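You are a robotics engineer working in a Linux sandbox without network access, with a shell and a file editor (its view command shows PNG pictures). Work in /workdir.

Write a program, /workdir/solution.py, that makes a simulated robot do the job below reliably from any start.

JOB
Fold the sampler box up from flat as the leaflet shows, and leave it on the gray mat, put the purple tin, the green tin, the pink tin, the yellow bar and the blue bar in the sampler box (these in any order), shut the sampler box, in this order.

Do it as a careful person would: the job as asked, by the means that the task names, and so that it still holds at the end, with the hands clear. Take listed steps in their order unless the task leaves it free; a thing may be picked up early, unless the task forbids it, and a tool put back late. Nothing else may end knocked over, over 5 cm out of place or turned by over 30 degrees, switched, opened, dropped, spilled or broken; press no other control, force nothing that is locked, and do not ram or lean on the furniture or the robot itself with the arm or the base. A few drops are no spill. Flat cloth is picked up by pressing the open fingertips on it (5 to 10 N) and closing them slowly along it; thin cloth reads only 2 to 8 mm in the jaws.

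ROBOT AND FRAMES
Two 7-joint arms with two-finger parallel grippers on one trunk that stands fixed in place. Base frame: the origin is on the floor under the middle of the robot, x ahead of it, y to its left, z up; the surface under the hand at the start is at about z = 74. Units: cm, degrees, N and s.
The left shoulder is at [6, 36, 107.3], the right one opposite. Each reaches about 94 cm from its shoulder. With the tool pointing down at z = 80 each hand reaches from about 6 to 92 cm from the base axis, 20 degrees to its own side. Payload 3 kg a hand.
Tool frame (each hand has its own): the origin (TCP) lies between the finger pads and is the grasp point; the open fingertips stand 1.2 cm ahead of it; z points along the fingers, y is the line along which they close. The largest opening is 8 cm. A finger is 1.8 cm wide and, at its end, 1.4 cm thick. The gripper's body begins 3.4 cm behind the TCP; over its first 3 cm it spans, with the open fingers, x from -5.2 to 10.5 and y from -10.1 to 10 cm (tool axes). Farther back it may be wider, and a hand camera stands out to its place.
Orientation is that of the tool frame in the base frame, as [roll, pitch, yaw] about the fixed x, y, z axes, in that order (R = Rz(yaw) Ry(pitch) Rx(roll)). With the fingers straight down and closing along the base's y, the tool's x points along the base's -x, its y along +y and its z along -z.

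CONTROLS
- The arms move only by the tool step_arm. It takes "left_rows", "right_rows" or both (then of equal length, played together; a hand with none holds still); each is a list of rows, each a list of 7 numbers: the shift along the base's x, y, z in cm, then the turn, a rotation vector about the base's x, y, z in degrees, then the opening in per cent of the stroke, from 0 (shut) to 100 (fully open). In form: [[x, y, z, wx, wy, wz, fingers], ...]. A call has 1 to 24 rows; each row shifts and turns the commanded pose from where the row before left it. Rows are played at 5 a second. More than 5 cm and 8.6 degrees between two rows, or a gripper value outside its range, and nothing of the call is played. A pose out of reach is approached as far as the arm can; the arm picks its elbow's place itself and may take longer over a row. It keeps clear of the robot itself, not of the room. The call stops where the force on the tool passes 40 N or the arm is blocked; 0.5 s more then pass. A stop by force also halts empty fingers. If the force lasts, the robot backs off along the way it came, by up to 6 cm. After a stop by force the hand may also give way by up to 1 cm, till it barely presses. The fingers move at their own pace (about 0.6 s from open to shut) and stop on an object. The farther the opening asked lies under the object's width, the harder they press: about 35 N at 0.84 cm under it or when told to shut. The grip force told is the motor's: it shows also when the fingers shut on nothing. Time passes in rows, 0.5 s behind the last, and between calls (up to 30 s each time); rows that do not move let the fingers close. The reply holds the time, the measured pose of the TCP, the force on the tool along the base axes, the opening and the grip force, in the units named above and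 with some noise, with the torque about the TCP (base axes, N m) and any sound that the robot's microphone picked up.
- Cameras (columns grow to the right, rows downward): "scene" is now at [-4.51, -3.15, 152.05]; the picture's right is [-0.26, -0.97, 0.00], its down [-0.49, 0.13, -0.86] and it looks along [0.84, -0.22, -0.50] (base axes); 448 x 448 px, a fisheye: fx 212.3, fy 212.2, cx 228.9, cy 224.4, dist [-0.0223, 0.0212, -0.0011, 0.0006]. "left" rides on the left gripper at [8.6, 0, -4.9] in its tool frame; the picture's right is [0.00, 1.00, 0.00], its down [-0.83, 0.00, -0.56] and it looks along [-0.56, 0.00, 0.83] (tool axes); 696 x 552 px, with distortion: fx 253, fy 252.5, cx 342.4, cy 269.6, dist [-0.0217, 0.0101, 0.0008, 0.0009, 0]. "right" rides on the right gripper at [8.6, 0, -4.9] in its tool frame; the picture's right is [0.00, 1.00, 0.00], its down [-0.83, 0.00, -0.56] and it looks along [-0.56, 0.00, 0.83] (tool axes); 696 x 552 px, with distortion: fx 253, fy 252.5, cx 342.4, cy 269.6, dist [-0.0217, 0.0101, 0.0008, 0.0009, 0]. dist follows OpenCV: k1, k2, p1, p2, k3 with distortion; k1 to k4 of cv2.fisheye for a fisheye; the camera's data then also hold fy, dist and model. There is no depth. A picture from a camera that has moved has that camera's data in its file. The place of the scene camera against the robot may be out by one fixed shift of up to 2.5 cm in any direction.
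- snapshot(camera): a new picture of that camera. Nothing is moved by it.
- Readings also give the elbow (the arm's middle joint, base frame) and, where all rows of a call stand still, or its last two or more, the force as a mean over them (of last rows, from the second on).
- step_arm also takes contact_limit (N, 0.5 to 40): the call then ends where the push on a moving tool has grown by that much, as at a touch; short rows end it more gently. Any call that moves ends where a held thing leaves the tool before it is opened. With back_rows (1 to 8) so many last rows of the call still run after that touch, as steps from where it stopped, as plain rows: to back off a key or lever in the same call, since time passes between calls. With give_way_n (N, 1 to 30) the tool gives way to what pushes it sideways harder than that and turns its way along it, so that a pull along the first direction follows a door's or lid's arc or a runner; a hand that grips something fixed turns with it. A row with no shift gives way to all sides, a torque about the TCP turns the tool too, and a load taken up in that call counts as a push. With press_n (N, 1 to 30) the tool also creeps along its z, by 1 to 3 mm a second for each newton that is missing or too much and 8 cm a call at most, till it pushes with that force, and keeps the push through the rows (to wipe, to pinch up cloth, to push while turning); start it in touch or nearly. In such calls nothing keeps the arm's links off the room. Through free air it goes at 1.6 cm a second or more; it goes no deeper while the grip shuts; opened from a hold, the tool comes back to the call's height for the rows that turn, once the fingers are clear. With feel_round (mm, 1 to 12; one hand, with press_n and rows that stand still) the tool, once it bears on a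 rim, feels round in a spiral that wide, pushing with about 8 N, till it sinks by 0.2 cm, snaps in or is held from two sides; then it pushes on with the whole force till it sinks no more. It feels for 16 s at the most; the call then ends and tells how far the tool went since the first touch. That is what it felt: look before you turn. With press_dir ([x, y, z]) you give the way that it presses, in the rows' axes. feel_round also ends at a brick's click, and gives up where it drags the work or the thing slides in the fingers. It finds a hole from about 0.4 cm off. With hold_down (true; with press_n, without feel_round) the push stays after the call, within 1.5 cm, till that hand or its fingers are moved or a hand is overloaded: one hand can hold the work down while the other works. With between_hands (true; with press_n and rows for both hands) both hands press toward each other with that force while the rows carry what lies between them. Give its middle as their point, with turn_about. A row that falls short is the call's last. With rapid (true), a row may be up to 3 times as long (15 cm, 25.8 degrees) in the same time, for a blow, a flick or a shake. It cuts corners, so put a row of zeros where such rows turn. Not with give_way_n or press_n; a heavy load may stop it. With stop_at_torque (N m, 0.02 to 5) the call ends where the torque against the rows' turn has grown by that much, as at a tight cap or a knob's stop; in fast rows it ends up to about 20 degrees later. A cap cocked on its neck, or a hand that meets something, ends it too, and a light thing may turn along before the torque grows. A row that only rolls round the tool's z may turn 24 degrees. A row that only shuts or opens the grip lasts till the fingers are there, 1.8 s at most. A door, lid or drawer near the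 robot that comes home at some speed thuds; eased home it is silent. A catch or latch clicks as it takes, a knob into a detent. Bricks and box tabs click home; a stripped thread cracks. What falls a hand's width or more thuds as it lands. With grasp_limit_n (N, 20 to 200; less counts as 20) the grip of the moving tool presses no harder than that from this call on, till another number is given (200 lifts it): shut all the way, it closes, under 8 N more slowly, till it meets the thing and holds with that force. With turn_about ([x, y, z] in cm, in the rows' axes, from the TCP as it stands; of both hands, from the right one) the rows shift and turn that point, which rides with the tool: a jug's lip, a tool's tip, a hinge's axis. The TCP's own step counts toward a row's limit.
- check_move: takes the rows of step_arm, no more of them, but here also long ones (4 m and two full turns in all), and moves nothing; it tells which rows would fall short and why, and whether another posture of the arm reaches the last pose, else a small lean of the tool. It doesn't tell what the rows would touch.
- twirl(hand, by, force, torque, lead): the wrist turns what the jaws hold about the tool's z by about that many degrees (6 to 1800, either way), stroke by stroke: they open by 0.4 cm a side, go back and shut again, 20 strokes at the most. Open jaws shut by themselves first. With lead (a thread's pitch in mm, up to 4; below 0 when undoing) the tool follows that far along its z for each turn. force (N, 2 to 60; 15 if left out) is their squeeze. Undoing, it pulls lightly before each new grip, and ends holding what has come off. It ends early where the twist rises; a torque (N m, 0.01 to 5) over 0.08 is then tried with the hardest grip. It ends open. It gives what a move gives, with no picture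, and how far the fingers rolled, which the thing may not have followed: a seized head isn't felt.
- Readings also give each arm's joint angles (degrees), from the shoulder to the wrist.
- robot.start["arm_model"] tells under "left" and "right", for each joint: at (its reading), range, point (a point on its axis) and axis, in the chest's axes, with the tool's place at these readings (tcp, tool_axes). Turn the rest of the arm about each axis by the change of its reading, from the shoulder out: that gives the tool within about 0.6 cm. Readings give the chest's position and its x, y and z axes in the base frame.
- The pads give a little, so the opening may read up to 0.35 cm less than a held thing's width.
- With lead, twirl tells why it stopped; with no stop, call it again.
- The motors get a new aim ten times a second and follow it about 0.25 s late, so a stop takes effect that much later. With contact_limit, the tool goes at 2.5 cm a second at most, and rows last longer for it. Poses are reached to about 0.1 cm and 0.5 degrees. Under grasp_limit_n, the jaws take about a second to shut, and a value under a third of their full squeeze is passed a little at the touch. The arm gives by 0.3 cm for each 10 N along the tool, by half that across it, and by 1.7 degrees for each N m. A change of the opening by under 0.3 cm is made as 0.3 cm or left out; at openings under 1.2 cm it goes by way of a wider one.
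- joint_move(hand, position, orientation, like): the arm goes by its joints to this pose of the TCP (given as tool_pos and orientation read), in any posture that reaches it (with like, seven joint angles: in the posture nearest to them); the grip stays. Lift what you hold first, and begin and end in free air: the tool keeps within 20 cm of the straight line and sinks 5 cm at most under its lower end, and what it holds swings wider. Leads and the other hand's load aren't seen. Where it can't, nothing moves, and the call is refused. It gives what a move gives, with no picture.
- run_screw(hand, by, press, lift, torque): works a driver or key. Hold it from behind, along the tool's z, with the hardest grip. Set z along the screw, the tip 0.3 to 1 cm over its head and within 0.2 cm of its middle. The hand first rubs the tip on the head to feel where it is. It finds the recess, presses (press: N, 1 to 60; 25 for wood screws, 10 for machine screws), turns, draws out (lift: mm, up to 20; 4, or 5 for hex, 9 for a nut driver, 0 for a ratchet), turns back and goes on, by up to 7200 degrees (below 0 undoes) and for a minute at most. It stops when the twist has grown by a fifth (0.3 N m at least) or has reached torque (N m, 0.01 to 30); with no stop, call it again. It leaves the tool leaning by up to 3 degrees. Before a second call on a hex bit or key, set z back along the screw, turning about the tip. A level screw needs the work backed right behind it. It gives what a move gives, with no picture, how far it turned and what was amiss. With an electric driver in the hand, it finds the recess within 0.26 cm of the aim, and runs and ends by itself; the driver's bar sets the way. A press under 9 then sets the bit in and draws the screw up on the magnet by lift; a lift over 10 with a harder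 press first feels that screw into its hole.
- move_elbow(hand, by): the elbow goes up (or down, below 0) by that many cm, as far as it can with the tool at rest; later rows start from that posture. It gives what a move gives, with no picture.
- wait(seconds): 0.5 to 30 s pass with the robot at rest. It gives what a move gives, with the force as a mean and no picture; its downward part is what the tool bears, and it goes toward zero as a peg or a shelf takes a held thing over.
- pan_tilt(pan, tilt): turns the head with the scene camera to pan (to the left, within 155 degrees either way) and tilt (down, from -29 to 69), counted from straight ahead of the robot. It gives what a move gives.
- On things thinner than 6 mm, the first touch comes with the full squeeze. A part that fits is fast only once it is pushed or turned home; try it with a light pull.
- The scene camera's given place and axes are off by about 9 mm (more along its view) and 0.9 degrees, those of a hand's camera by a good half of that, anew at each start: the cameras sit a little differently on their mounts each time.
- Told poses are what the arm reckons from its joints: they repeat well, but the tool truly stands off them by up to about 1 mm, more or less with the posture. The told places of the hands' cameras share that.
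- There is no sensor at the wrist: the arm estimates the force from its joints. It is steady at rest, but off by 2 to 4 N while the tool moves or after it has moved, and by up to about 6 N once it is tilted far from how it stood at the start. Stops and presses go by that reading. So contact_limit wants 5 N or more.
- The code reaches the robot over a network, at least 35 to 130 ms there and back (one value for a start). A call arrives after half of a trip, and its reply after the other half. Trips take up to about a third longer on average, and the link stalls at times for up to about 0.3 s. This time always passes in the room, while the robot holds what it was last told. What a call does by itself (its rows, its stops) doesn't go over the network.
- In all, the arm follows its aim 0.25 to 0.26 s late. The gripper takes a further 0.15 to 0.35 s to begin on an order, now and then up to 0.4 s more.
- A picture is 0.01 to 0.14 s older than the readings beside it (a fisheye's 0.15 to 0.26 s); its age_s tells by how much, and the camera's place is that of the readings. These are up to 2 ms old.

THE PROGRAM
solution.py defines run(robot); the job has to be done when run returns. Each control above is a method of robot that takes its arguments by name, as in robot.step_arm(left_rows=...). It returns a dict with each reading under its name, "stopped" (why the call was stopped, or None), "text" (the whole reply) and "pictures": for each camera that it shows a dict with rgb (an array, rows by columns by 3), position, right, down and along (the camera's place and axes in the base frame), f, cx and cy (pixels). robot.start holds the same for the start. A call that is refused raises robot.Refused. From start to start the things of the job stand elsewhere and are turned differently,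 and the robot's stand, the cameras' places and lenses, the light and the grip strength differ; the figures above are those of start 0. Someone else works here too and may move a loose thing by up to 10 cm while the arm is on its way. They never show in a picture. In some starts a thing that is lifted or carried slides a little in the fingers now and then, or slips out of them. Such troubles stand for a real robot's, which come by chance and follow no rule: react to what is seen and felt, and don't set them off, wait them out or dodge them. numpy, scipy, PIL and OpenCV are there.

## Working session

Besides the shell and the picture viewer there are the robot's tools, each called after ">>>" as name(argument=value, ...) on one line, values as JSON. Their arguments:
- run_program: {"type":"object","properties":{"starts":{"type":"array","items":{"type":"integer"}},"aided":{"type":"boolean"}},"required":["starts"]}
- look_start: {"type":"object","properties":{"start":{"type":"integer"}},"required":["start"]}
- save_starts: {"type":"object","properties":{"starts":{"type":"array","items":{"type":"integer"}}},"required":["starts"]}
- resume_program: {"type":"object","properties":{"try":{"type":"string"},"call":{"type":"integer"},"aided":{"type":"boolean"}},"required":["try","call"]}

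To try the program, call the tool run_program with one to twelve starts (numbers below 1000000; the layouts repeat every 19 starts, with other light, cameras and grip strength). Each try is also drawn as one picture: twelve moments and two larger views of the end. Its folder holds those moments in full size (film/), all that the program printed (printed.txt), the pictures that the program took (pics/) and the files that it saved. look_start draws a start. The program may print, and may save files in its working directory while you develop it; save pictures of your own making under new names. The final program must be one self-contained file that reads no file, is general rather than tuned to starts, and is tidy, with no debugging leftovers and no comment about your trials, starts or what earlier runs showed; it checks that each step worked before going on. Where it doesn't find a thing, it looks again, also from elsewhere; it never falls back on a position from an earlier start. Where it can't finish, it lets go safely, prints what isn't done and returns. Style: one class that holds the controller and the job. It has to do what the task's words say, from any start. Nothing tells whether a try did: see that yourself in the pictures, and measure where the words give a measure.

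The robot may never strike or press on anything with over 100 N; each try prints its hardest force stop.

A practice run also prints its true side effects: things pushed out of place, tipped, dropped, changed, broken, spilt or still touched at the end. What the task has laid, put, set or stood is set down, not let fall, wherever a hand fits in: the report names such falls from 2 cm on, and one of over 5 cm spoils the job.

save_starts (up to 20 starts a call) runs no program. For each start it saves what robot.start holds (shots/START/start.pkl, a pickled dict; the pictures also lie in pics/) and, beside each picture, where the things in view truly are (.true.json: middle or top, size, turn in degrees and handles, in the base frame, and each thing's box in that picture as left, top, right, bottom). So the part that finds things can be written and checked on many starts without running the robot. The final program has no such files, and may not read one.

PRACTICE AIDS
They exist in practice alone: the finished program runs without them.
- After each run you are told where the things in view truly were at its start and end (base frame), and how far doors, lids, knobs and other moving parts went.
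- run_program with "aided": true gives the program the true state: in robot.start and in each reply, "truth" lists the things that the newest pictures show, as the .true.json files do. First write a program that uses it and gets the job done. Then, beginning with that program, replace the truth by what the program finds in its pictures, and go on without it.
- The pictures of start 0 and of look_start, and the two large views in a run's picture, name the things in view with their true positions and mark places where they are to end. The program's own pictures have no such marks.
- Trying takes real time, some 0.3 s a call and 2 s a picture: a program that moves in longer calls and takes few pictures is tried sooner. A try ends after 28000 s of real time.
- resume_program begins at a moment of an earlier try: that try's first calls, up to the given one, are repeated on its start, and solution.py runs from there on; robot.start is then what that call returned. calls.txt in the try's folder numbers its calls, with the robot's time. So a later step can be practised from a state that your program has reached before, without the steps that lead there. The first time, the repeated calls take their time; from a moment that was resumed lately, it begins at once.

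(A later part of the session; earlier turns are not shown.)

```bash
cd /workdir && cat src/a_head.py src/model.py src/b_motion.py
```

```text
"""Folds the sampler box up from flat, packs the tins and bars into it and shuts it.

The box's frame has its origin under the middle of the base, on the mat. Y points to the lid, X to the side that
is turned toward the robot. Lengths are in cm, angles in degrees.
"""
import re
from itertools import combinations_with_replacement, product

import cv2
import numpy as np
from scipy import ndimage
from scipy.optimize import least_squares
from scipy.spatial.transform import Rotation

HANDS = ('left', 'right')
UP = np.array([0.0, 0.0, 1.0])
TO_LID = np.array([0.0, 1.0, 0.0])

# The hand: fingertips ahead of the TCP, a finger's thickness, the middle of each wrist's range of turn.
TIP, FINGER = 1.2, 1.4
CAMERA_OUT, STIFFNESS = 8.6, 24.0
SHOULDER = {'left': (6, 36), 'right': (6, -36)}
WRIST_MIDDLE = {'left': 5.0, 'right': 75.0}

# Joint angles of the right arm with its elbow outward, which keeps its wrist away from the left one.
ELBOW_OUT = [-28.0, 31.0, 42.0, 142.0, -20.0, 12.0, -62.0]

# The mat: its height and half its depth and width.
MAT_Z, MAT_HALF = 74.04, np.array([19.5, 44.5])

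# The blank: hinges from the middle of the base, and widths of the panels.
CARD, HINGE_Z = 0.25, 0.125
SIDE_X, EAR_Y, WALL_Y, WING_X = 9.13, 7.27, 7.56, 8.72
WALL, WALL_TOP, INNER, LID, FLAP = 5.25, 0.57, 5.4, 14.25, 4.4
RIM_Z = HINGE_Z + WALL

# Where along the front wall the left hand works it, and the angles to which the folds spring back.
ROLL_X = 5.8
REST = {'side': 80, 'ear': 97, 'wing': 95, 'flap': 61}


def sin(degrees):
    return np.sin(np.radians(degrees))


def cos(degrees):
    return np.cos(np.radians(degrees))


def wrap(degrees, about=0.0):
    return (degrees - about + 180.0) % 360.0 - 180.0 + about


def turn(axis, degrees=1.0):
    return Rotation.from_rotvec(np.radians(degrees) * np.asarray(axis, float)).as_matrix()


def blank_panels():
    """For each panel: the one it hangs on, a point of its hinge, the way from there out, and its outline when flat."""
    def mirrored(half):
        return half + [(-x, y) for x, y in half[::-1]]

    top, inner = -WALL_Y - WALL, -WALL_Y - WALL - WALL_TOP
    tab, foot = inner - INNER, inner - INNER + 0.22
    lid, flap = WALL_Y + WALL, WALL_Y + WALL + LID
    panels = {
        'base': (None, (0, 0), (0, 1), mirrored([(SIDE_X, -WALL_Y), (SIDE_X, WALL_Y)])),
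        'front': ('base', (0, -WALL_Y), (0, -1), mirrored([(9.22, -WALL_Y), (9.22, top)])),
        'top': ('front', (0, top), (0, -1), mirrored([(8.86, top), (8.86, inner)])),
        'inner': ('top', (0, inner), (0, -1), mirrored([(8.86, inner), (8.59, foot), (6.7, foot), (6.55, tab),
                                                         (3.25, tab), (3.1, foot)])),
        'back': ('base', (0, WALL_Y), (0, 1), mirrored([(9.22, WALL_Y), (9.22, lid)])),
        'lid': ('back', (0, lid), (0, 1), mirrored([(WING_X, lid), (WING_X, flap)])),
        'flap': ('lid', (0, flap), (0, 1), mirrored([(8.21, flap), (7.04, flap + FLAP)]))}
    for side, name in ((1, 'near'), (-1, 'far')):
        rim = SIDE_X + WALL
        panels[name + ' side'] = ('base', (SIDE_X * side, 0), (side, 0),
                                  [(x * side, y) for x, y in ((SIDE_X, -EAR_Y), (rim, -EAR_Y), (rim, EAR_Y), (SIDE_X, EAR_Y))])
        wing = [(0, 0.65), (0.8, 0.8), (1.8, 1.45), (3.08, 2.9), (4.43, 5.45), (4.43, 11.95), (0, 13.65)]
        panels[name + ' wing'] = ('lid', (WING_X * side, 0), (side, 0), [((WING_X + u) * side, lid + s) for u, s in wing])
        ear = [(9.4, EAR_Y), (rim - 0.17, EAR_Y), (rim - 0.17, 11.35), (13.12, 13.23), (9.4, 13.23)]
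        for end, place in ((1, ' back ear'), (-1, ' front ear')):
            panels[name + place] = (name + ' side', (0, EAR_Y * end), (0, end), [(x * side, y * end) for x, y in ear])
    return panels


def outline_marks():
    """Points along the panels' outlines when flat, each with its panel and its ways along the edge and outward."""
    marks = []
    for index, (*_, outline) in enumerate(PANELS.values()):
        corners = np.array(outline, np.float32)
        sense = np.sign(cv2.contourArea(corners, oriented=True))
        for start, end in zip(corners, np.roll(corners, -1, 0)):
            length = np.linalg.norm(end - start)
            x, y = (end - start) / length
            marks += [(index, (*(start + s * np.array([x, y])), 0), (x, y, 0), (sense * y, -sense * x, 0))
                      for s in np.arange(0.4, length - 0.3, 0.5)]
    return [np.array(column) for column in zip(*marks)]


def panel_chart():
    """The flat blank drawn at 20 pixels a cm around the pixel (700, 700), each panel in its number; -1 is beside it."""
    chart = np.full((1400, 1400), -1, np.int16)
    for index, (*_, outline) in enumerate(PANELS.values()):
        cv2.fillPoly(chart, [np.int32(np.round(np.array(outline) * 20 + 700))], index)
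    return chart


PANELS = blank_panels()
HINGES = list(PANELS)[1:]
MARK_PANEL, MARK_PLACE, MARK_ALONG, MARK_OUT = outline_marks()
CHART = panel_chart()

# Angles at which the front wall, its top and its inner wall, and the back wall, the lid and its flap may come to rest.
ROLL = (0, 0, 0), (15, 0, 15), (35, 15, 20), (35, 55, 20), (35, 55, 52), (52, 55, 52), (90, 85, 93)
LID_POSES = *product((32, 55, 78), (0, 20, 40), (62,)), (85, 65, 62), (88, 91, 89)

# The tins and bars: the width in the jaws, and points of the coloured part, from the middle of the underside.
WIDTH, BAR_LENGTH = {'bar': 3.6, 'tin': 4.2}, 5.2
SHAPE = {'bar': np.array([(x, y, 0.9 + 0.73 * z) + 0.17 * axis * np.sign((x, y, z)) for axis in np.eye(3)
                          for x, y, z in product(np.linspace(-2.43, 2.43, 4), (-1.63, 0, 1.63), (-1, 1))]),
         'tin': np.array([(r * cos(a), r * sin(a), z) for a in range(0, 360, 10) for r, z in ((2.13, 0.9), (2.13, 1.65), (2, 1.8))])}
WAYS = np.array([(cos(a), sin(a)) for a in range(0, 360, 12)]).T

# Their colours: the hue, how far it may be off, and the least saturation.
COLOUR = {'yellow bar': (53, 13, 0.3), 'blue bar': (206, 26, 0.2), 'purple tin': (268, 28, 0.15),
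          'green tin': (125, 35, 0.15), 'pink tin': (335, 28, 0.15)}

# Where each goes in the box, in the order of packing, and how the hand faces there so that its fingers have room.
SLOTS = {'green tin': (3.3, 4.2, -90), 'pink tin': (-3.3, 4.2, -90), 'yellow bar': (5.3, -1.7, 0),
         'blue bar': (-5.3, -1.7, 0), 'purple tin': (0, -1.2, 0)}

# Points along the faces of the folded box's walls.
WALLS = np.array([point for part in np.linspace(-1, 1, 37) for face in (0, 1) for point in (
    (9 * part, -6.85 - 0.85 * face, 0), (9 * part, 7 + 0.4 * face, 0), (9 + 0.3 * face, 7.4 * part, 0), (-9 - 0.3 * face, 7.4 * part, 0))])

# The table's top in cells of half a cm.
CELL = 0.5
TABLE = np.stack(np.meshgrid(np.arange(15, 105, CELL), np.arange(-80, 70, CELL), [MAT_Z], indexing='ij'), -1)[:, :, 0]

# What is fitted to the pictures besides the hinges' angles: the box's pose and how each camera sits on its mount.
POSE = {'x': 1.0, 'y': 1.0, 'yaw': 2.0}
MOUNTS = {hand: [f'{hand} {kind} {axis}' for kind in ('shift', 'tilt') for axis in 'xyz'] for hand in HANDS}
class BoxPacker:
    def __init__(self, robot):
        self.robot = robot
        self.now = robot.start
        self.jaw = {hand: self.now[hand + '_finger_gap'] for hand in HANDS}
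        self.aim = {}
        self.step = self.trouble = self.load = self.lost = None
        self.mat = None
        self.white, self.locked, self.clicked = {}, (), False
        self.state = {'x': 0.0, 'y': 0.0, 'yaw': 180.0, **dict.fromkeys(HINGES + MOUNTS['left'] + MOUNTS['right'], 0.0)}

    @property
    def origin(self):
        return np.array([self.state['x'], self.state['y'], MAT_Z])

    @property
    def axes(self):
        return turn(UP, self.state['yaw'])

    # ------------------------------------------------------------------ motion

    def pose(self, hand):
        return (np.array(self.now[hand + '_tool_pos'], float),
                Rotation.from_euler('xyz', self.now[hand + '_orientation'], degrees=True).as_matrix())

    def local(self, place):
        """A place of the base frame in the box's frame."""
        return (place - self.origin) @ self.axes

    def tips(self, hand):
        place, turned = self.pose(hand)
        return self.local(place + TIP * turned[:, 2])

    def at(self, point, facing, lean=0.0, edge=None, **more):
        """A stop of a path, with the fingertips at a point of the box's frame.

        The camera's side of the hand faces `facing`, and the hand leans toward the lid by `lean`. With `edge`, a
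        direction, the point is where the outer edge of the fingertip on that side goes.
        """
        turned = turn([-lean, 0, 0]) @ turn(UP, facing) @ np.diag([1.0, -1.0, -1.0])
        place = np.asarray(point, float) - TIP * turned[:, 2]
        if edge is not None:
            place -= turned[:, 1] * np.sign(turned[:, 1] @ edge) * (FINGER + more.get('gap', 0.0) / 2)
        return dict(place=self.origin + self.axes @ place, turned=self.axes @ turned, **more)

    def by(self, x, y, z, **more):
        """A stop that lies a shift along the box's axes from the one before."""
        return dict(by=self.axes @ [x, y, z], **more)

    def poses(self, hand, path):
        """The poses and openings, one for each row, that lead through the stops of a path."""
        def split(matrix):
            yaw = wrap(np.degrees(np.arctan2(-matrix[0, 1], matrix[1, 1])), WRIST_MIDDLE[hand])
            return yaw, turn(UP, -yaw) @ matrix

        poses = [(*self.aim[hand], self.jaw[hand])]
        for stop in path:
            place, turned, gap = poses[-1]
            shift, new_gap = stop.get('place', place) + stop.get('by', 0.0) - place, stop.get('gap', gap)
            (yaw, lean), (new_yaw, new_lean) = split(turned), split(stop.get('turned', turned))
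            tilt = Rotation.from_matrix(new_lean @ lean.T).as_rotvec(degrees=True)
            count = int(np.ceil(max(np.linalg.norm(shift) / stop.get('step', 4.0), stop.get('rows', 1),
                                    np.hypot(new_yaw - yaw, np.linalg.norm(tilt)) / 8.0) - 1e-6))
            poses += [(place + shift * part, turn(UP, yaw + (new_yaw - yaw) * part) @ turn(tilt, part) @ lean,
                       gap + (new_gap - gap) * part if stop.get('ramp') else new_gap)
                      for part in np.arange(1, count + 1) / count]
        return poses[1:]

    def row(self, hand, place, turned, gap):
        shift, twist = place - self.aim[hand][0], Rotation.from_matrix(turned @ self.aim[hand][1].T).as_rotvec(degrees=True)
        part = 1 / max(1.0, np.linalg.norm(shift) / 4.9, np.linalg.norm(twist) / 8.5)
        self.aim[hand], self.jaw[hand] = (self.aim[hand][0] + shift * part, turn(twist, part) @ self.aim[hand][1]), gap
        return [*map(float, shift * part), *map(float, twist * part), float(np.clip(gap / 8 * 100, 0, 100))]

    def play(self, rows, options):
        self.now = self.robot.step_arm(**rows, **options)
        self.clicked |= 'click' in self.now['text']

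    def try_move(self, left=None, right=None, onward=False, **options):
        """Moves one hand or both along their paths and tells whether they got through.

        A path starts from the measured pose, or with `onward` from the last aim of a hand that is pushed off it.
        Card that slides off a finger counts as a lost load and ends a call; the path then goes on.
        """
        paths = {hand: path for hand, path in zip(HANDS, (left, right)) if path}
        self.aim.update({hand: self.pose(hand) for hand in paths if not onward or hand not in self.aim})
        plans = {hand: self.poses(hand, path) for hand, path in paths.items()}
        count, done = max(map(len, plans.values())), 0
        while done < count:
            part = range(done, min(done + 24, count))
            self.play({hand + '_rows': [self.row(hand, *plan[min(i, len(plan) - 1)]) for i in part]
                       for hand, plan in plans.items()}, options)
            stop = self.now['stopped'] or ''
            if stop or 'out of reach' in self.now['text']:
                self.aim = {hand: self.pose(hand) for hand in plans}
                if 'left the tool' not in stop or self.load:
                    return False
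                done += max(int(re.search(r'row (\d+)', stop).group(1)) - 1, 0)
            else:
                done = part.stop
        return True

    def move(self, left=None, right=None, **options):
        if not self.try_move(left, right, **options):
            raise RuntimeError(self.now['stopped'] or 'a pose is out of reach')

    def go(self, hand, path, **options):
        self.move(**{hand: path}, **options)

    def swing(self, hand, stop, posture):
        """Goes to a stop in free air by the joints, and ends in the posture nearest to the given one."""
        orientation = Rotation.from_matrix(stop['turned']).as_euler('xyz', degrees=True)
        self.now = self.robot.joint_move(hand=hand, position=stop['place'].tolist(), orientation=orientation.tolist(), like=posture)
        if self.now['stopped']:
            raise RuntimeError(self.now['stopped'])

    def wait(self, seconds):
        self.now = self.robot.wait(seconds=seconds)

    def press(self, hand, force):
        """Bears down on what is just under the hand; the push stays until the hand is moved."""
        for _ in range(5):
            missing = force - self.now[hand + '_contact_force'][2]
            if missing < 3:
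                return
            self.go(hand, [dict(by=-UP * missing / STIFFNESS, step=0.3)], onward=True)
        raise RuntimeError('there is nothing to bear on')

    def brace(self, hand, way):
        """A hand that bears down also pushes sideways; this turns that push along a way of the box's frame."""
        way = self.axes @ way
        self.go(hand, [dict(by=way * np.clip((6 + way @ self.now[hand + '_contact_force']) / STIFFNESS, 0, 0.6), step=0.2)], onward=True)

    def rise(self, height, *hands):
        """Lifts the hands straight up till their fingertips are at least that high."""
        self.move(**{hand: [dict(by=UP * max(height - self.tips(hand)[2], 0), step=2.5)] for hand in hands or HANDS})

    def lift_elbows(self):
        """Rows let an elbow drift outward, where the wall is; this brings it back over its arm."""
        for hand, outward in zip(HANDS, (1, -1)):
            arm, elbow = (np.subtract(self.now[hand + part][:2], SHOULDER[hand]) for part in ('_tool_pos', '_elbow'))
            if outward * (arm[0] * elbow[1] - arm[1] * elbow[0]) > 8 * np.linalg.norm(arm):
                self.now = self.robot.move_elbow(hand=hand, by=20)
```

```bash
cd /workdir && cat src/c_vision.py
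```

```text
    # ------------------------------------------------------------------ seeing

    def view(self, hand):
        """A new picture, with how warm and how light it is: card is warm and the mat is not, whatever the shade."""
        view = dict(self.robot.snapshot(camera=hand)['pictures'][hand], hand=hand)
        view['hands'] = {each: (*self.pose(each), self.now[each + '_finger_gap']) for each in HANDS}
        rgb = cv2.GaussianBlur(view['rgb'].astype(np.float32), (0, 0), 0.8)
        total = rgb.sum(2) + 15
        view['tone'] = np.dstack([(rgb[..., 0] - rgb[..., 2]) / total, np.log(total)])
        return view

    def camera(self, view, state=None):
        """The place and axes of a view's camera, corrected for how it sits on its mount."""
        mount = np.array([(state or self.state)[name] for name in MOUNTS[view['hand']]])
        axes = np.column_stack([view['right'], view['down'], view['along']])
        return view['position'] + axes @ mount[:3], axes @ turn(mount[3:])

    def project(self, view, points, state=None):
        """Pixels of points of the base frame; those outside the field of view go far off the picture."""
        eye, axes = self.camera(view, state)
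        local = (points - eye) @ axes
        x, y = np.moveaxis(local[..., :2] / np.maximum(local[..., 2:], 1e-3), -1, 0)
        k1, k2, p1, p2, k3 = view['dist']
        r2 = np.minimum(x * x + y * y, 5.0)
        scale = 1 + r2 * (k1 + r2 * (k2 + r2 * k3))
        x, y = x * scale + 2 * p1 * x * y + p2 * (r2 + 2 * x * x), y * scale + 2 * p2 * x * y + p1 * (r2 + 2 * y * y)
        pixels = np.stack([view['cx'] + view['f'] * x, view['cy'] + view['fy'] * y], -1)
        return np.where((r2 < 5.0)[..., None], pixels, -1e3)

    def shown(self, view, points):
        """Which points are in the picture and not behind a hand."""
        pixels, eye = self.project(view, points), self.camera(view)[0]
        free = ((pixels > 4) & (pixels < np.array(view['rgb'].shape[1::-1]) - 5)).all(-1)
        for hand, (place, turned, gap) in view['hands'].items():
            boxes = [((-2.9, -11, -11), (2.9, 11, -2.9))]
            for side in (1, -1):
                boxes += [((-1.3, side * (gap / 2 - 0.3), -3.4), (1.3, side * (gap / 2 + 1.8), 1.6)),
                          ((-1.4, side * (gap / 2 - 0.3), -3.4), (1.4, side * (gap / 2 + 3.2), -0.4))]
            if hand == 'left' and self.load:
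                boxes += [((-3, -gap / 2, -0.4), (3, gap / 2, 2.2))]
            if hand != view['hand']:
                boxes += [((-5.8, -2.8, -9), (11.3, 2.8, -4)), ((-5.5, -5.5, -35), (5.5, 5.5, -10))]
            start, rays = (eye - place) @ turned, (points - eye) @ turned + 1e-9
            for corner, opposite in boxes:
                one, other = (corner - start) / rays, (opposite - start) / rays
                free &= np.maximum(np.minimum(one, other).max(-1), 0) > np.minimum(np.maximum(one, other).min(-1), 1)
        return free

    def on_mat(self, points, margin=0.0):
        return (np.abs(points[..., :2] - self.mat) < MAT_HALF - margin).all(-1)

    @staticmethod
    def sample(image, pixels):
        return cv2.remap(image, pixels.astype(np.float32), None, cv2.INTER_LINEAR, borderMode=cv2.BORDER_REPLICATE)

    @staticmethod
    def frames(state):
        """For each panel, the turn and the shift that take it from the flat blank to its place in the base frame."""
        frames = {None: (turn(UP, state['yaw']), np.array([state['x'], state['y'], MAT_Z + HINGE_Z]))}
        for name, (parent, hinge, out, _) in PANELS.items():
            fold, hinge, (turned, shift) = turn([out[1], -out[0], 0], state.get(name, 0.0)), np.array([*hinge, 0]), frames[parent]
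            frames[name] = turned @ fold, shift + turned @ (hinge - fold @ hinge)
        return [np.array(column) for column in zip(*map(frames.get, PANELS))]

    @staticmethod
    def first_hit(frames, eye, points):
        """For the rays from the eye through the points: the panel that each meets (or -1), and how far along."""
        turned, shift = frames
        start = np.einsum('pij,pi->pj', turned, eye - shift)[:, None]
        rays = (points - eye) @ turned
        reach = -start[..., 2] / (rays[..., 2] + 1e-9)
        cell = np.clip((start + reach[..., None] * rays)[..., :2] * 20 + 700.5, 0, 1399).astype(int)
        reach[(CHART[cell[..., 1], cell[..., 0]] != np.arange(len(turned))[:, None]) | (reach < 0)] = np.inf
        return np.where(np.isfinite(reach.min(0)), reach.argmin(0), -1), reach.min(0)

    def edges(self, view, state):
        """The marks of the panels' outlines that should show as edges, and what lies behind them."""
        frames, eye = self.frames(state), self.camera(view, state)[0]
        turned, shift = frames[0][MARK_PANEL], frames[1][MARK_PANEL]
        place, along, out = (np.einsum('nij,nj->ni', turned, flat) for flat in (MARK_PLACE, MARK_ALONG, MARK_OUT))
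        place, normal = place + shift, turned[..., 2]
        distance = np.linalg.norm(place - eye, axis=1)
        across = np.cross(along, place - eye)
        across *= (np.sign((across * out).sum(1)) / np.linalg.norm(across, axis=1))[:, None]
        step = across * np.maximum(0.3, distance / 90)[:, None]
        (inside, _), (behind, depth) = (self.first_hit(frames, eye, place + way * step) for way in (-1, 1))
        depth = (depth - 1) * distance
        alike = (behind >= 0) & (np.abs((frames[0][behind, :, 2] * normal).sum(1)) > 0.85)
        keep = (inside == MARK_PANEL) & ~alike & (depth > -0.8) & self.shown(view, place)
        crease = depth < 0
        face = np.where(crease, np.sign(((eye - place) * normal).sum(1)), np.sign((across * normal).sum(1)))
        flat = MARK_PLACE + CARD / 2 * (face[:, None] * UP - crease[:, None] * MARK_OUT)
        ray = place + step - eye
        ground = eye + ray * ((MAT_Z - eye[2]) / np.minimum(ray[:, 2], -1e-6))[:, None]
        before_mat = (behind < 0) & self.on_mat(ground, 0.8)
        keep &= (behind >= 0) | (ground[:, 0] > self.mat[0] - MAT_HALF[0] + 0.8)
        pixel = self.project(view, place, state)
        tangent, outward = (self.project(view, place + 0.05 * way, state) - pixel for way in (along, across))
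        way = tangent[:, ::-1] * [1, -1] / (np.linalg.norm(tangent, axis=1)[:, None] + 1e-9)
        zoom = (way * outward).sum(1) / 0.05
        edges = dict(panel=MARK_PANEL, flat=flat, way=way * np.sign(zoom)[:, None], zoom=np.abs(zoom), before_mat=before_mat)
        return {key: value[keep & (np.linalg.norm(tangent, axis=1) > 0.1)] for key, value in edges.items()}

    def edge_pixels(self, view, edges, state):
        turned, shift = self.frames(state)
        return self.project(view, np.einsum('nij,nj->ni', turned[edges['panel']], edges['flat']) + shift[edges['panel']], state)

    def match(self, view, state, reach):
        """Looks for each edge within `reach` of its place, and adds how far off (pixels) and how clear (0 to 1) it is."""
        edges = self.edges(view, state)
        if not len(edges['panel']):
            return dict(edges, pixel=np.zeros((0, 2)), off=np.zeros(0), clear=np.zeros(0))
        pixel, way, parts = self.edge_pixels(view, edges, state), edges['way'][:, None], np.linspace(-1, 1, 41)
        offsets = np.maximum(reach * edges['zoom'], 2.0)[:, None] * parts
        line = pixel[:, None] + offsets[..., None] * way
        warmer, lighter = np.moveaxis(self.sample(view['tone'], line - 2 * way) - self.sample(view['tone'], line + 2 * way), -1, 0)
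        strength = np.where(edges['before_mat'][:, None], np.maximum(warmer, 0) / 0.12, np.hypot(warmer / 0.1, lighter / 0.4))
        best = (np.tanh(strength) * (1 - 0.4 * parts ** 2)).argmax(1)[:, None]
        peak, middle = np.take_along_axis(strength, best, 1), np.take_along_axis(offsets, best, 1)
        weight = np.maximum(strength - 0.6 * peak, 0) * (np.abs(offsets - middle) < 3) + 1e-9
        return dict(edges, pixel=pixel, off=(weight * offsets).sum(1) / weight.sum(1), clear=np.clip(1.5 * peak[:, 0] - 0.3, 0, 1))

    def fit(self, views, state, play, reaches=(1.2, 0.8, 0.5, 0.3, 0.2, 0.2)):
        """Moves the outlines onto the pictures' edges; `play` names what may change, and by about how much."""
        names, prior = list(play), state
        stiff = 1 / np.array(list(play.values())) ** 2
        for reach in reaches:
            slopes, offs, noises, weights = [], [], [], []
            for view in views:
                edges = self.match(view, state, reach)
                moved = [self.edge_pixels(view, edges, {**state, name: state[name] + 0.01}) - edges['pixel'] for name in names]
                slopes.append((np.array(moved) * edges['way']).sum(2).T / 0.01)
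                offs.append(edges['off'])
                noises.append(0.6 + 0.03 * edges['zoom'] + 0.25 * (reach - 0.2) * edges['zoom'])
                weights.append(edges['clear'] * np.where(edges['before_mat'], 0.3, 0.06))
            slope, off, noise, weight = map(np.concatenate, (slopes, offs, noises, weights))
            strain, change = np.array([state[name] - prior[name] for name in names]), np.zeros(len(names))
            for _ in range(6):
                trust = weight / noise ** 2 / (1 + ((off - slope @ change) / (2 * noise)) ** 2) ** 2
                change = np.linalg.solve(slope.T * trust @ slope + np.diag(stiff), slope.T @ (trust * off) - stiff * strain)
            state = {**state, **{name: state[name] + step for name, step in zip(names, change)}}
        return state

    def score(self, views, state):
        """How well a state explains the pictures: edges that show count for it, missing ones against it."""
        found = [self.match(view, state, 0.25) for view in views]
        return sum(((edges['clear'] - 0.5) * np.where(edges['before_mat'], 1.0, 0.5)).sum() for edges in found)

    def agrees(self, views, state):
        """Whether most of the outline that should show against the mat does."""
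        clear = np.concatenate([edges['clear'][edges['before_mat']] for edges in (self.match(view, state, 0.25) for view in views)])
        return len(clear) < 20 or clear.mean() > 0.6

    def table_warmth(self, view):
        return self.sample(view['tone'][..., 0].copy(), self.project(view, TABLE)), self.shown(view, TABLE)

    def find_mat(self, views):
        """The mat is the rectangle at whose border the table's wood begins."""
        half, votes = np.int32(MAT_HALF / CELL), 0.0
        for warmth, shown in map(self.table_warmth, views):
            for axis in (0, 1):
                rise = np.clip(np.roll(warmth, -2, axis) - np.roll(warmth, 2, axis), -0.2, 0.2) * shown
                border = ndimage.convolve1d(rise, np.ones(2 * half[1 - axis] + 1), 1 - axis, mode='constant')
                votes += np.roll(border, -half[axis], axis) - np.roll(border, half[axis], axis)
        self.mat = TABLE.reshape(-1, 3)[ndimage.gaussian_filter(votes, 1).argmax(), :2]

    def silhouette(self, view, state):
        """The cells of the table that the box hides."""
        eye, cells = self.camera(view)[0], np.zeros(TABLE.shape[:2], np.float32)
        for turned, shift, (*_, outline) in zip(*self.frames(state), PANELS.values()):
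            rays = np.array(outline) @ turned[:, :2].T + shift - eye
            ground = eye + rays * (MAT_Z - eye[2]) / np.minimum(rays[:, 2:], -1)
            cv2.fillPoly(cells, [np.int32(np.round((ground - TABLE[0, 0])[:, 1::-1] / CELL * 8))], 1.0, shift=3)
        return cells

    def find_box(self, views):
        """Lays the box's silhouette over what has the colour of card on the mat."""
        cards, size = [], TABLE.shape[:2]
        for view in views:
            (warmth, shown), (red, _, blue) = self.table_warmth(view), self.white[view['hand']]
            cards.append(np.clip((warmth - (red - blue) / 3 - 0.075) / 0.04, -1, 1) * (shown & self.on_mat(TABLE, 0.5)))
        spectra, state = [np.fft.rfft2(card) for card in cards], self.state
        for turns in (range(-90, 91, 5), range(-6, 7, 2), range(-2, 3)):
            trials = []
            for twist in turns:
                trial = {**state, 'yaw': state['yaw'] + twist}
                overlap = np.fft.irfft2(sum(spectrum * np.fft.rfft2(self.silhouette(view, trial)).conj()
                                            for view, spectrum in zip(views, spectra)), size)
                x, y = ((np.unravel_index(overlap.argmax(), size) + np.divide(size, 2)) % size - np.divide(size, 2)) * CELL
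                trials.append((overlap.max(), {**trial, 'x': state['x'] + x, 'y': state['y'] + y}))
            state = max(trials, key=lambda trial: trial[0])[1]
        return state

    def mat_gray(self, view):
        """The mat's colour in a picture, which serves as that camera's white."""
        warmth, shown = self.table_warmth(view)
        known = shown & self.on_mat(TABLE, 1.5)
        low, high = np.percentile(warmth[known], (10, 40))
        gray = np.median(self.sample(view['rgb'], self.project(view, TABLE))[known & (warmth >= low) & (warmth <= high)], 0)
        return np.float32(gray / gray.mean())

    def patches(self, view, name, height):
        """The patches of an item's colour and about its size, each with a first guess of its pose. Glare may split one."""
        hsv = cv2.cvtColor(cv2.GaussianBlur(view['rgb'] / self.white[view['hand']], (0, 0), 1.0), cv2.COLOR_RGB2HSV)
        hue, spread, least = COLOUR[name]
        mask = np.uint8((np.abs(wrap(hsv[..., 0] - hue)) < spread) & (hsv[..., 1] > least + 2 / (hsv[..., 2] + 1)))
        mask = cv2.morphologyEx(cv2.morphologyEx(mask, cv2.MORPH_OPEN, np.ones((3, 3))), cv2.MORPH_CLOSE, np.ones((5, 5)))
        place, turned, gap = view['hands'][view['hand']]
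        for side in (1, -1):
            pad = np.array(list(product((-1.2, 1.2), (side * (gap / 2 - 0.05), side * (gap / 2 + 1.6)), (-1.5, 1.4))))
            cv2.fillConvexPoly(mask, cv2.convexHull(np.int32(self.project(view, place + pad @ turned.T))), 0)
        pieces = [piece for piece in cv2.findContours(mask, cv2.RETR_EXTERNAL, cv2.CHAIN_APPROX_SIMPLE)[0] if cv2.contourArea(piece) > 30]
        eye, axes = self.camera(view)
        lens = np.array([[view['f'], 0, view['cx']], [0, view['fy'], view['cy']], [0, 0, 1]])
        for pair in combinations_with_replacement(pieces, 2):
            hull = np.float32(cv2.convexHull(np.vstack(pair)))
            rays = np.insert(cv2.undistortPoints(hull, lens, np.array(view['dist']))[:, 0], 2, 1, axis=1) @ axes.T
            top = eye + rays * (height + 1.3 - eye[2]) / np.minimum(rays[:, 2:], -0.01)
            middle, (length, width), yaw = cv2.minAreaRect(np.float32(top[:, :2]))
            if length * width > 4 and max(length, width) < 9:
                yield dict(view=view, reach=(hull[:, 0] @ WAYS).max(0), zoom=np.sqrt(cv2.contourArea(hull) / (length * width)),
                           guess=np.array([*middle, height, yaw]))

    def fit_item(self, name, patches, play):
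        """The pose (underside and turn) at which an item's outline lies on the patches, and the mean misfit."""
        guess = patches[-1]['guess']

        def misfit(pose):
            outline = SHAPE[name[-3:]] @ turn(UP, pose[3]).T + pose[:3]
            offs = [((self.project(patch['view'], outline) @ WAYS).max(0) + pose[4] - patch['reach']) / patch['zoom'] for patch in patches]
            return np.concatenate([*offs, [0.1 * (pose[2] - guess[2]) / play, 0.1 * pose[4]]])

        fits = [least_squares(misfit, [*guess[:3], guess[3] + more, 0], loss='soft_l1', f_scale=0.1, max_nfev=20) for more in (0, 90)]
        best = min(fits, key=lambda each: each.cost)
        return dict(place=best.x[:3], yaw=best.x[3], misfit=np.abs(best.fun).mean(),
                    points=SHAPE[name[-3:]] @ turn(UP, best.x[3]).T + best.x[:3])

    def spot(self, views, name, height, play):
        """The best sighting of an item on the table that all the views agree on, or None. Its height is known within `play`."""
        found = [self.fit_item(name, patches, play) for patches in product(*(self.patches(view, name, height) for view in views))
                 if np.ptp([patch['guess'][:2] for patch in patches], axis=0).max() < 2.5 and self.in_field(patches[0]['guess'])]
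        return min(found, key=lambda each: each['misfit'], default=None)

    def in_field(self, place):
        """Whether a place is on the table between the lid's end of the mat and the left arm's reach."""
        x, y = place[:2] - self.mat
        return -24 < y < 66 and -23 < x < (19 if y < 21 else 34)

    def look(self, *hands, **expected):
        """Follows small moves of the box and its raised panels, from where the hands are."""
        views, state = [self.view(hand) for hand in hands or HANDS], {**self.state, **expected}
        state = self.fit(views, state, {**POSE, **{name: 6.0 for name in HINGES if state[name] > 5 and name not in self.locked}})
        if not self.agrees(views, state):
            raise RuntimeError('the box is not as it was')
        self.state = state

    def survey(self, middle):
        """Pictures of the whole table, from high above either side of its middle."""
        self.move(**{hand: [dict(place=np.array([54, middle + 35 * side, MAT_Z + 35]), gap=self.jaw[hand],
                                 turned=turn(UP, 90 * side) @ np.diag([1.0, -1.0, -1.0]))] for hand, side in zip(HANDS, (1, -1))})
        return [self.view(hand) for hand in HANDS]

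    def calibrate(self):
        """Finds the mat and the blank, and learns from the blank's outline how the cameras sit on their mounts."""
        views = self.survey(-5)
        self.find_mat(views)
        self.white = {view['hand']: self.mat_gray(view) for view in views}
        self.state.update(x=self.mat[0], y=self.mat[1], yaw=180.0, **dict.fromkeys(MOUNTS['left'] + MOUNTS['right'], 0.0))
        self.state = self.find_box(views)
        for left, right in ((((0, -7, 14), 90), ((3, 26, 10), 60)), (((3, -12, 14), 0), ((3, 17, 14), 0)),
                            (((0, -14, 20), -90), ((0, 22, 20), 90))):
            self.move(left=[self.at(*left)], right=[self.at(*right)])
            views += [self.view(hand) for hand in HANDS]
        play = {'x': 2.0, 'y': 2.0, 'yaw': 3.0, **dict.fromkeys(MOUNTS['left'] + MOUNTS['right'], 0.5)}
        self.state = self.fit(views, self.state, play, (2, 1.5, 1, 0.6, 0.4, 0.2, 0.2, 0.2))
        self.find_mat(views[:2])
        return all(self.agrees([view], self.state) for view in views)

    def review(self, options=({},)):
        """Looks at the box from both ends and takes the best of the options, which are sets of angles.

        After a step that met no trouble, a near tie goes to the last option.
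        """
        def best(views, state):
            trials = [self.fit(views, {**state, **option}, {**POSE, **dict.fromkeys(option, 8.0)}) for option in options]
            return max(trials, key=lambda trial: self.score(views, trial) + 6 * (trial is trials[-1] and not self.trouble))

        lid_up = max(option.get('back', self.state['back']) for option in options) > 10
        self.move(left=[self.at((0, -15, 17) if lid_up else (0, -12, 14), -90)],
                  right=[self.at((0, 33, 18) if lid_up else (0, 22, 14), 90)])
        self.lift_elbows()
        views = [self.view(hand) for hand in HANDS]
        state = best(views, self.state)
        if not all(self.agrees([view], state) for view in views):
            views = self.survey(self.mat[1])
            state = best(views, self.find_box(views))
            if not self.agrees(views, state):
                raise RuntimeError('the box is not to be found')
        self.state = state
```

```bash
cd /workdir && cat src/e_items.py src/f_job.py; cat aided.py
```

```text
    # ------------------------------------------------------------------ packing

    def find_item(self, name):
        """Looks for an item from high up, first where it was lost. Gives it and the points of the other items."""
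        lookouts = [(self.mat + (x, y), facing) for x, y, facing in ((-10, 30, 0), (-6, -2, -90), (-6, 16, -45), (-8, 44, 0), (4, 26, 60))]
        for spot, facing in ([] if self.lost is None else [(self.lost, -90)]) + lookouts:
            self.go('left', [self.at(self.local([*spot, MAT_Z + 22]) - CAMERA_OUT * turn(UP, facing)[:, 0], facing, gap=8)])
            self.lift_elbows()
            view = self.view('left')
            seen = {each: self.spot([view], each, MAT_Z + 0.6, 0.1) for each in SLOTS}
            item = seen.pop(name)
            if item and item['misfit'] < 0.4:
                return item, np.vstack([np.zeros((0, 3))] + [other['points'] for other in seen.values() if other])
        raise RuntimeError(f'the {name} is not to be seen')

    def grip(self, name, item, others):
        """The facing and width at which to take an item, and how far the jaws may open.

        The fingers need room beside other items and the box's walls, and the camera a free view.
        """
        place, across = self.local(item['place']), item['yaw'] - self.state['yaw']
        if name.endswith('bar'):
            options = [(wrap(across + more), BAR_LENGTH if more % 180 else WIDTH['bar']) for more in range(0, 360, 90)]
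        else:
            options = [(facing, WIDTH['tin']) for facing in range(-90, 91, 15)]
        rated = []
        for facing, width in options:
            room = 1.4
            for points, thickness in ((self.local(others), FINGER), (WALLS, 2.7)):
                aside, along, _ = np.abs((points - place) @ turn(UP, facing)).T
                room = np.min(along[(aside < 1.2) & (along > width / 2 - 0.3)] - width / 2 - thickness, initial=room)
            eye = self.origin + self.axes @ (place + turn(UP, facing) @ (CAMERA_OUT, 0, 13))
            hidden = (self.first_hit(self.frames(self.state), eye, item['points'] + UP * 0.5)[1] < 1).mean()
            if room > 0.2 and abs(facing) < 110:
                worth = room - hidden - abs(facing) / 300 - 0.6 * (width - WIDTH[name[-3:]])
                rated.append((worth, facing, width, width + 2 * max(room - 0.2, 0.3)))
        if not rated:
            self.lost = None
            raise RuntimeError(f'the fingers have no room beside the {name}')
        return max(rated)[1:]

    def holds(self):
        return abs(self.now['left_finger_gap'] - self.load['width']) < 0.5

    def pick(self, name):
        """Two close views give the item's place and the height that it lies at; then the left hand takes it."""
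        item, others = self.find_item(name)
        for _ in range(3):
            (x, y, _), (facing, _, gap), views = self.local(item['place']), self.grip(name, item, others), []
            aside = 5 * turn(UP, facing)[:, 1]
            for point in ((x, y, 9) + aside * np.sign(aside @ ((0, -15, 0) - np.array([x, y, 0]))), (x, y, 7.5)):
                self.go('left', [self.at(point, facing, gap=gap)])
                views.append(self.view('left'))
            item = self.spot(views, name, MAT_Z + 0.6, 1.0) or self.spot(views[1:], name, MAT_Z + 0.6, 0.1)
            if not item:
                break
            if item['misfit'] < 0.2 and np.linalg.norm(self.local(item['place'])[:2] - (x, y)) < 2:
                return self.take(name, item, others)
        raise RuntimeError(f'the {name} was not where it had been seen')

    def take(self, name, item, others):
        """Near the box the fingers go less deep, so that the gripper's body stays above the walls."""
        (x, y, floor), (facing, width, gap) = self.local(item['place']), self.grip(name, item, others)
        floor = np.clip(floor, 0, 2.1)
        z = max(floor + 0.5, 1.15 if np.linalg.norm(WALLS - (x, y, 0), axis=1).min() < 11.5 else 0)
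        self.go('left', [self.at((x, y, 7), facing, gap=gap)])
        self.go('left', [self.at((x, y, z), facing, step=0.5)], contact_limit=12)
        self.go('left', [dict(gap=0, rows=7)], grasp_limit_n=20)
        self.load, self.lost = dict(name=name, width=width, below=z - floor, source=self.pose('left')), None
        if not self.holds():
            raise RuntimeError(f'the fingers missed the {name}')
        self.go('left', [self.at((x, y, 7 + self.load['below']), facing, step=2)])

    def set_down(self, path):
        """Lowers the held item along the path, as far as it goes freely, and lets go of it."""
        if not self.try_move(left=path, contact_limit=10):
            if not self.holds() or np.linalg.norm(self.pose('left')[0] - path[-1]['place']) > 1.2:
                raise RuntimeError(self.now['stopped'])
        gap, self.load = self.load['width'] + 0.7, None
        self.go('left', [dict(gap=gap, rows=4), dict(by=UP * 8, step=2)])

    def pack(self, name):
        """Every item comes in over the middle of the front wall, goes down there, and on to its slot just above the floor.

        A bar that had to be taken lengthwise is put down there, to be taken anew.
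        """
        if not self.load:
            self.pick(name)
        (x, y, facing), below, lengthwise = SLOTS[name], self.load['below'], self.load['width'] == BAR_LENGTH
        facing, low = -90 if lengthwise else facing, max(1.2, CARD + below + 0.25)
        stops = [(0.4 * x, -1.5, low)] + ([] if lengthwise else [(x, min(y, -0.5), low), (x, y, low)])
        outside = [(0.4 * x, -13)] if self.tips('left')[1] < -15 else []
        self.go('left', [self.at((*spot, 7 + below), facing) for spot in outside + [stops[0][:2]]])
        self.look('left')
        place, turned = self.pose('left')
        held = self.spot([self.view('left')], name, place[2] - TIP - below, 0.1)
        slid = (held['place'] - place) @ turned[:, 0] if held and held['misfit'] < 0.22 else 0.0
        shift = -turned[:, 0] @ self.axes * (slid if abs(slid) > 0.4 else 0.0)
        self.go('left', [self.at(shift + (*stops[0][:2], 7 + below), facing)])
        self.set_down([self.at(shift + stop, facing, step=0.5) for stop in stops])
        if lengthwise:
            self.lost = self.pose('left')[0][:2]

    def packed(self, *names):
        """Whether these items lie on the box's floor, clear of where the lid's wings and flap come down."""
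        missing = set(names)
        for x, y in ((0, 6), (2.5, 9), (-2.5, 3)):
            self.go('left', [self.at((x, y, 12), -90)])
            self.lift_elbows()
            self.look('left')
            view = self.view('left')
            for name in list(missing):
                item = self.spot([view], name, MAT_Z + CARD, 0.1)
                if item and item['misfit'] < 0.25 and (np.abs(self.local(item['points'])[:, :2] - (0, 0.5)) < (8.5, 6.8)).all():
                    missing.remove(name)
            if not missing:
                return True
        return False

    # ------------------------------------------------------------------ the job

    def retreat(self):
        """Takes the hands off the box, back the way they point, and lifts them clear. A held item stays held."""
        if self.load and not self.holds():
            self.load, self.lost = None, self.pose('left')[0][:2]
        paths = {}
        for hand in HANDS:
            gap = 0 if self.load and hand == 'left' else min(self.now[hand + '_finger_gap'] + 1.2, 8)
            back = -self.pose(hand)[1][:, 2] * np.clip(12 - self.tips(hand)[2], 0, 7)
            paths[hand] = [dict(by=UP * 0.2), dict(gap=gap, rows=4), dict(by=back, step=1)]
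        self.try_move(**paths)
        self.rise(14)

    def safely(self, action):
        """What the action gives; where it goes wrong, the hands back off and it gives None."""
        try:
            return action()
        except (RuntimeError, self.robot.Refused) as trouble:
            print(f'{self.step}: {trouble}')
            self.trouble = True
            self.retreat()

    def check(self, question):
        for _ in range(3):
            answer = self.safely(question)
            if answer is not None:
                return answer
        raise RuntimeError('it cannot be checked')

    def attempt(self, step, action, done, tries=4):
        """Does a step and checks it, and tries again where it went wrong."""
        self.step = step
        for _ in range(tries):
            self.trouble = False
            self.safely(action)
            if self.check(done):
                return
        raise RuntimeError(f'it did not work in {tries} tries')

    def bent(self, hinge):
        rest = REST[hinge.split()[-1]]
        self.review([{hinge: angle} for angle in np.linspace(0, rest, 5)])
        return self.state[hinge] > 0.84 * rest

    def posed(self, hinges, *options):
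        """Whether the hinges are best explained by the last of the options."""
        self.review([dict(zip(hinges, option)) for option in options])
        return all(abs(self.state[hinge] - angle) < 18 for hinge, angle in zip(hinges, options[-1]))

    def latched(self):
        """A front wall that has clicked home locks itself, the sides and their front ears upright."""
        self.posed(('front', 'top', 'inner'), *ROLL)
        if self.clicked and self.state['front'] > 78 and self.state['top'] + self.state['inner'] > 155:
            self.locked = 'front', 'top', 'inner', 'near side', 'far side', 'near front ear', 'far front ear'
            self.state.update(dict.fromkeys(self.locked, 90.0))
        return bool(self.locked)

    def fold_up(self):
        """The box lies near the robot while the hands work beyond it, and farther out while they work on this side."""
        near, out = self.mat[0] - 7, np.clip(58.5, self.mat[0] - 6, self.mat[0] + 3)
        steps = [('near side', near, self.fold_side, 1), ('far side', near, self.fold_side, -1),
                 ('far front ear', near, self.fold_ear, -1, -1), ('far back ear', near, self.fold_ear, -1, 1),
                 ('near front ear', out, self.fold_ear, 1, -1), ('near back ear', out, self.fold_ear, 1, 1),
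                 ('front', out, self.roll_front),
                 ('near wing', out, self.fold_lid_part, 1, 170, 2), ('far wing', out, self.fold_lid_part, -1, 170, 2),
                 ('flap', out, self.fold_lid_part, 0, 125, 0)]
        for hinge, x, action, *how in steps:
            self.attempt(f'fold the {hinge}', lambda: (self.slide_box(x, self.mat[1] - 3), action(*how)),
                         lambda: self.latched() if hinge == 'front' else self.bent(hinge))
        self.attempt('raise the back wall', self.raise_back, lambda: self.posed(('back', 'lid'), (0, 0), (15, 0), (36, 0)))

    def work(self):
        self.step = 'find the blank'
        if not any(self.calibrate() for _ in range(3)):
            raise RuntimeError('the pictures do not agree on where it is')
        self.fold_up()
        for name in SLOTS:
            self.attempt(f'pack the {name}', lambda: self.pack(name), lambda: not self.load and self.lost is None and self.packed(name), 8)
        self.step = 'check the contents'
        if not self.packed(*SLOTS):
            raise RuntimeError('an item has left its place')
        self.attempt('shut the lid', self.shut_lid, lambda: self.posed(('back', 'lid', 'flap'), *LID_POSES))

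    def do_job(self):
        try:
            self.work()
            print('The box is folded, packed and shut.')
        except (RuntimeError, self.robot.Refused) as trouble:
            print(f'Not done: "{self.step}" and the steps after it ({trouble}).')
            self.let_go()

    def let_go(self):
        """Puts a held item back where it was taken and clears the hands."""
        try:
            self.retreat()
            if self.load:
                place, turned = self.load['source']
                self.go('left', [dict(place=place + UP * 10, turned=turned), dict(place=place + UP * 3, step=2)])
                self.set_down([dict(place=place, step=0.5)])
        except (RuntimeError, self.robot.Refused) as trouble:
            print(f'The hands are not clear ({trouble}).')


def run(robot):
    BoxPacker(robot).do_job()
"""Dev subclass: logging against the truth (never used for control), data recording."""
import pickle, inspect, numpy as np, builtins
from packer import *
import packer
from dev import clear
TN={'back wall':'back','left back ear':'far back ear','left side':'far side','lid':'lid','left lid wing':'far wing','right back ear':'near back ear','front wall':'front','wall top':'top','left front ear':'far front ear','inner wall':'inner','right lid wing':'near wing','right side':'near side','right front ear':'near front ear','lid flap':'flap'}
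AB={'back':'BW','far back ear':'fBE','far side':'fS','lid':'LID','far wing':'fW','near back ear':'nBE','front':'FW','top':'WT','far front ear':'fFE','inner':'IW','near wing':'nW','near side':'nS','near front ear':'nFE','flap':'FL'}
def true_box(T,seen):
    b=T['sampler box']; c=np.array(b['centre'][:2]); yaw=wrap(b['yaw'],180); num=0; den=1/.29**2
    for n,Y in(('back wall',7.56),('front wall',-7.56),('lid',12.81),('lid flap',27.06),('wall top',-12.81),('inner wall',-13.38)):
        t=T.get('sampler box '+n)
        if t and 'sampler box '+n in seen and 'pivot' in t and abs(t['pivot'][2]-74.2)<.15 and abs(np.hypot(*(t['pivot'][:2]-c))-abs(Y))<.25:
            d=(np.array(t['pivot'][:2])-c)*np.sign(Y); a=wrap(np.degrees(np.arctan2(d[1],d[0]))-90-yaw); w=1/np.degrees(.04/abs(Y))**2
            if abs(a)<1: num+=w*a; den+=w
    return c,yaw+num/den
def log(*a):
    with open('trace.txt','a') as f: builtins.print(*a,file=f)
def both(*a): builtins.print(*a); log('>>',*a)
packer.print=both
class Spy:
    """Passes calls on and shows the replies to the logger."""
    def __init__(s,robot,owner): s.r=robot; s.o=owner; s.start=robot.start; s.Refused=robot.Refused; s.n=0
    def __getattr__(s,k):
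        def call(**a):
            r=getattr(s.r,k)(**a); s.n+=1; s.o.upd(r); return r
        return call
class Dev(BoxPacker):
    def __init__(s,robot):
        s.T={}; s.seen=[]; s.nlook=0; s.last={}; s.q6=99; s.ag=[]
        super().__init__(Spy(robot,s)); s.upd(robot.start)
    def upd(s,r):
        if r.get('truth'): s.seen=[t['name'] for t in r['truth']]
        for t in r.get('truth',[]):
            o=s.T.get(t['name'])
            if o and 'centre' in t and (t['name']=='sampler box' or ' tin' in t['name'] or ' bar' in t['name']):
                d=np.subtract(t['centre'],o['centre'])
                if np.linalg.norm(d)>1.5 and t['name']!=(s.load or {}).get('name') and 'slide_box' not in [f.function for f in inspect.stack(0)]: log('  MOVED',t['name'],d.round(1),'tilt',t.get('tilt'),'t=%.0f'%s.now['clock'])
            s.T[t['name']]=t
    def angles(s): return {TN[n[12:]]:t['now'] for n,t in s.T.items() if n[12:] in TN}
    def play(s,rows,options):
        S={h:list(s.pose(h))+[s.now[h+'_finger_gap']] for h in HANDS}; m=99
        for i in range(len(next(iter(rows.values())))):
            for h in HANDS:
                if h+'_rows' in rows:
                    r=rows[h+'_rows'][i]; S[h]=[S[h][0]+r[:3],turn(r[3:6])@S[h][1],r[6]*.08]
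            if i%2 and np.linalg.norm(S['left'][0]-S['right'][0])<26: m=min(m,clear(*S['left'],*S['right']))
        if m<1.0: log('  !! hand clearance %.1f'%m)
        super().play(rows,options)
        s.q6=min(s.q6,*(abs(s.now[h+'_joint angles'][5]) for h in HANDS))
        if s.now['stopped']: log('  STOP t=%.0f #%d'%(s.now['clock'],s.robot.n),s.now['stopped'][:150]); s.note('  at stop')
        for l in s.now['text'].split('\n'):
            if 'hear' in l: log('  SOUND t=%.0f'%s.now['clock'],l)
            elif 'short' in l or 'reach' in l or 'robot' in l: log('  NOTE',l[:260])
    def note(s,tag=''):
        f=lambda h:h[0].upper()+' '+' '.join(f'{v:.1f}' for v in s.tips(h))+' F '+' '.join(f'{v:.0f}' for v in s.axes.T@np.array(s.now[h+'_contact_force']))+' g%.1f'%s.now[h+'_finger_gap']
        o=''
        if 'sampler box' in s.T:
            b=s.T['sampler box']; d=s.local(np.array(b['centre'])); A=s.angles()
            a=' '.join(f'{AB[n]}={v:.0f}' for n,v in A.items() if abs(v-s.last.get(n,0))>.9); s.last.update({n:v for n,v in A.items() if abs(v-s.last.get(n,0))>.9})
            o=f"box {d[0]:.1f} {d[1]:.1f} y{wrap(b['yaw']-s.state['yaw']):.0f}{' t%d'%b['tilt'] if b['tilt'] else ''} {a}"
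        log(f"{tag} t={s.now['clock']:.0f} #{s.robot.n} q6={s.q6:.0f}|",' | '.join(f(h) for h in HANDS),'|',o); s.q6=99
    def view(s,hand):
        v=super().view(hand); s.nlook+=1
        tag='/'.join(f.function for f in inspect.stack(0)[1:6][::-1] if f.function[0]!='<' and f.function not in('attempt','work','do_job','run','look'))
        pic={k:x for k,x in v.items() if k not in('tone','hands','hand')}; pic['rgb']=cv2.imencode('.jpg',pic['rgb'][:,:,::-1],[1,97])[1]
        pickle.dump(dict(tag=f'{s.step}/{tag}',pics={hand:pic},now={k:x for k,x in s.now.items() if k not in('pictures','truth')},T=dict(s.T),seen=list(s.seen),state=dict(s.state),mat=s.mat,white=s.white,load=s.load,n=s.robot.n,jpg=True),open(f"look_{s.nlook:03d}.pkl",'wb'))
        return v
    def agrees(s,views,state):
        c=np.concatenate([e['clear'][e['before_mat']] for e in (s.match(v,state,.25) for v in views)]); s.ag.append('%d:%.2f'%(len(c),c.mean() if len(c) else 1))
        return super().agrees(views,state)
    def err(s,tag):
        o=''
        if 'sampler box' in s.T:
            c,yaw=true_box(s.T,s.seen); A=s.angles()
            o='err %.2f %.2f %.1f '%(s.state['x']-c[0],s.state['y']-c[1],s.state['yaw']-yaw)+' '.join(f'{AB[n]} {A[n]:.0f}:{s.state[n]:.0f}' for n in A if abs(A[n]-s.state[n])>7)
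        log(f'  {tag} L{s.nlook}',' '.join(s.ag),'at %.1f %.1f %.1f'%tuple(s.state[k] for k in POSE),o); s.ag=[]
    def look(s,*a,**k):
        try: super().look(*a,**k)
        finally: s.err('look')
    def review(s,options=({},)):
        try: super().review(options)
        finally: s.err('review '+' '.join(f'{AB[n]}={s.state[n]:.0f}' for n in options[0]))
    def calibrate(s):
        r=super().calibrate(); s.err('calibrate %s mat %s'%(r,s.mat)); return r
    def spot(s,views,name,height,play):
        r=super().spot(views,name,height,play)
        if name in (s.step or '') or 'check' in (s.step or ''):
            t=s.T.get(name)
            log(f'  spot L{s.nlook} {name} x{len(views)}',r and 'misfit %.2f at %s'%(r['misfit'],s.local(r['place']).round(1)),r and t and 'err %s tilt %s'%((r['place']-t['centre']+[0,0,.9]).round(2),t['tilt']))
        return r
    def attempt(s,step,action,done,*a):
        log('==',step,'t=%.0f #%d'%(s.now['clock'],s.robot.n)); n=[0]
        def act():
            n[0]+=1
            if n[0]>1: both('again:',step,'t=%.0f #%d'%(s.now['clock'],s.robot.n))
            if n[0]>s.tries and 'pack' not in step: raise SystemExit
            action()
        super().attempt(step,act,done,*a); s.note('done')
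    def lift_elbows(s):
        a=[s.now[h+'_elbow'] for h in HANDS]; n=s.robot.n; super().lift_elbows()
        if s.robot.n>n: log('  elbows',np.round(a),'->',np.round([s.now[h+'_elbow'] for h in HANDS]).ravel(),s.now['stopped'],s.now['text'][:150].replace('\n',' '))
    def swing(s,h,stop,like):
        t=s.now['clock']; super().swing(h,stop,like); log('  swing %.1f s'%(s.now['clock']-t),np.round(s.now[h+'_joint angles']),np.round(s.pose(h)[0]-stop['place'],2))
    def grip(s,*a):
        r=super().grip(*a); log('  grip',np.round(r,1)); return r
    tries=9
    def restore(s,run,n):
        d=pickle.load(open(f'/workdir/runs/{run}/look_{n:03d}.pkl','rb')); s.state,s.mat,s.white=dict(d['state']),d['mat'],d['white']; s.T={**d['T'],**s.T}
```

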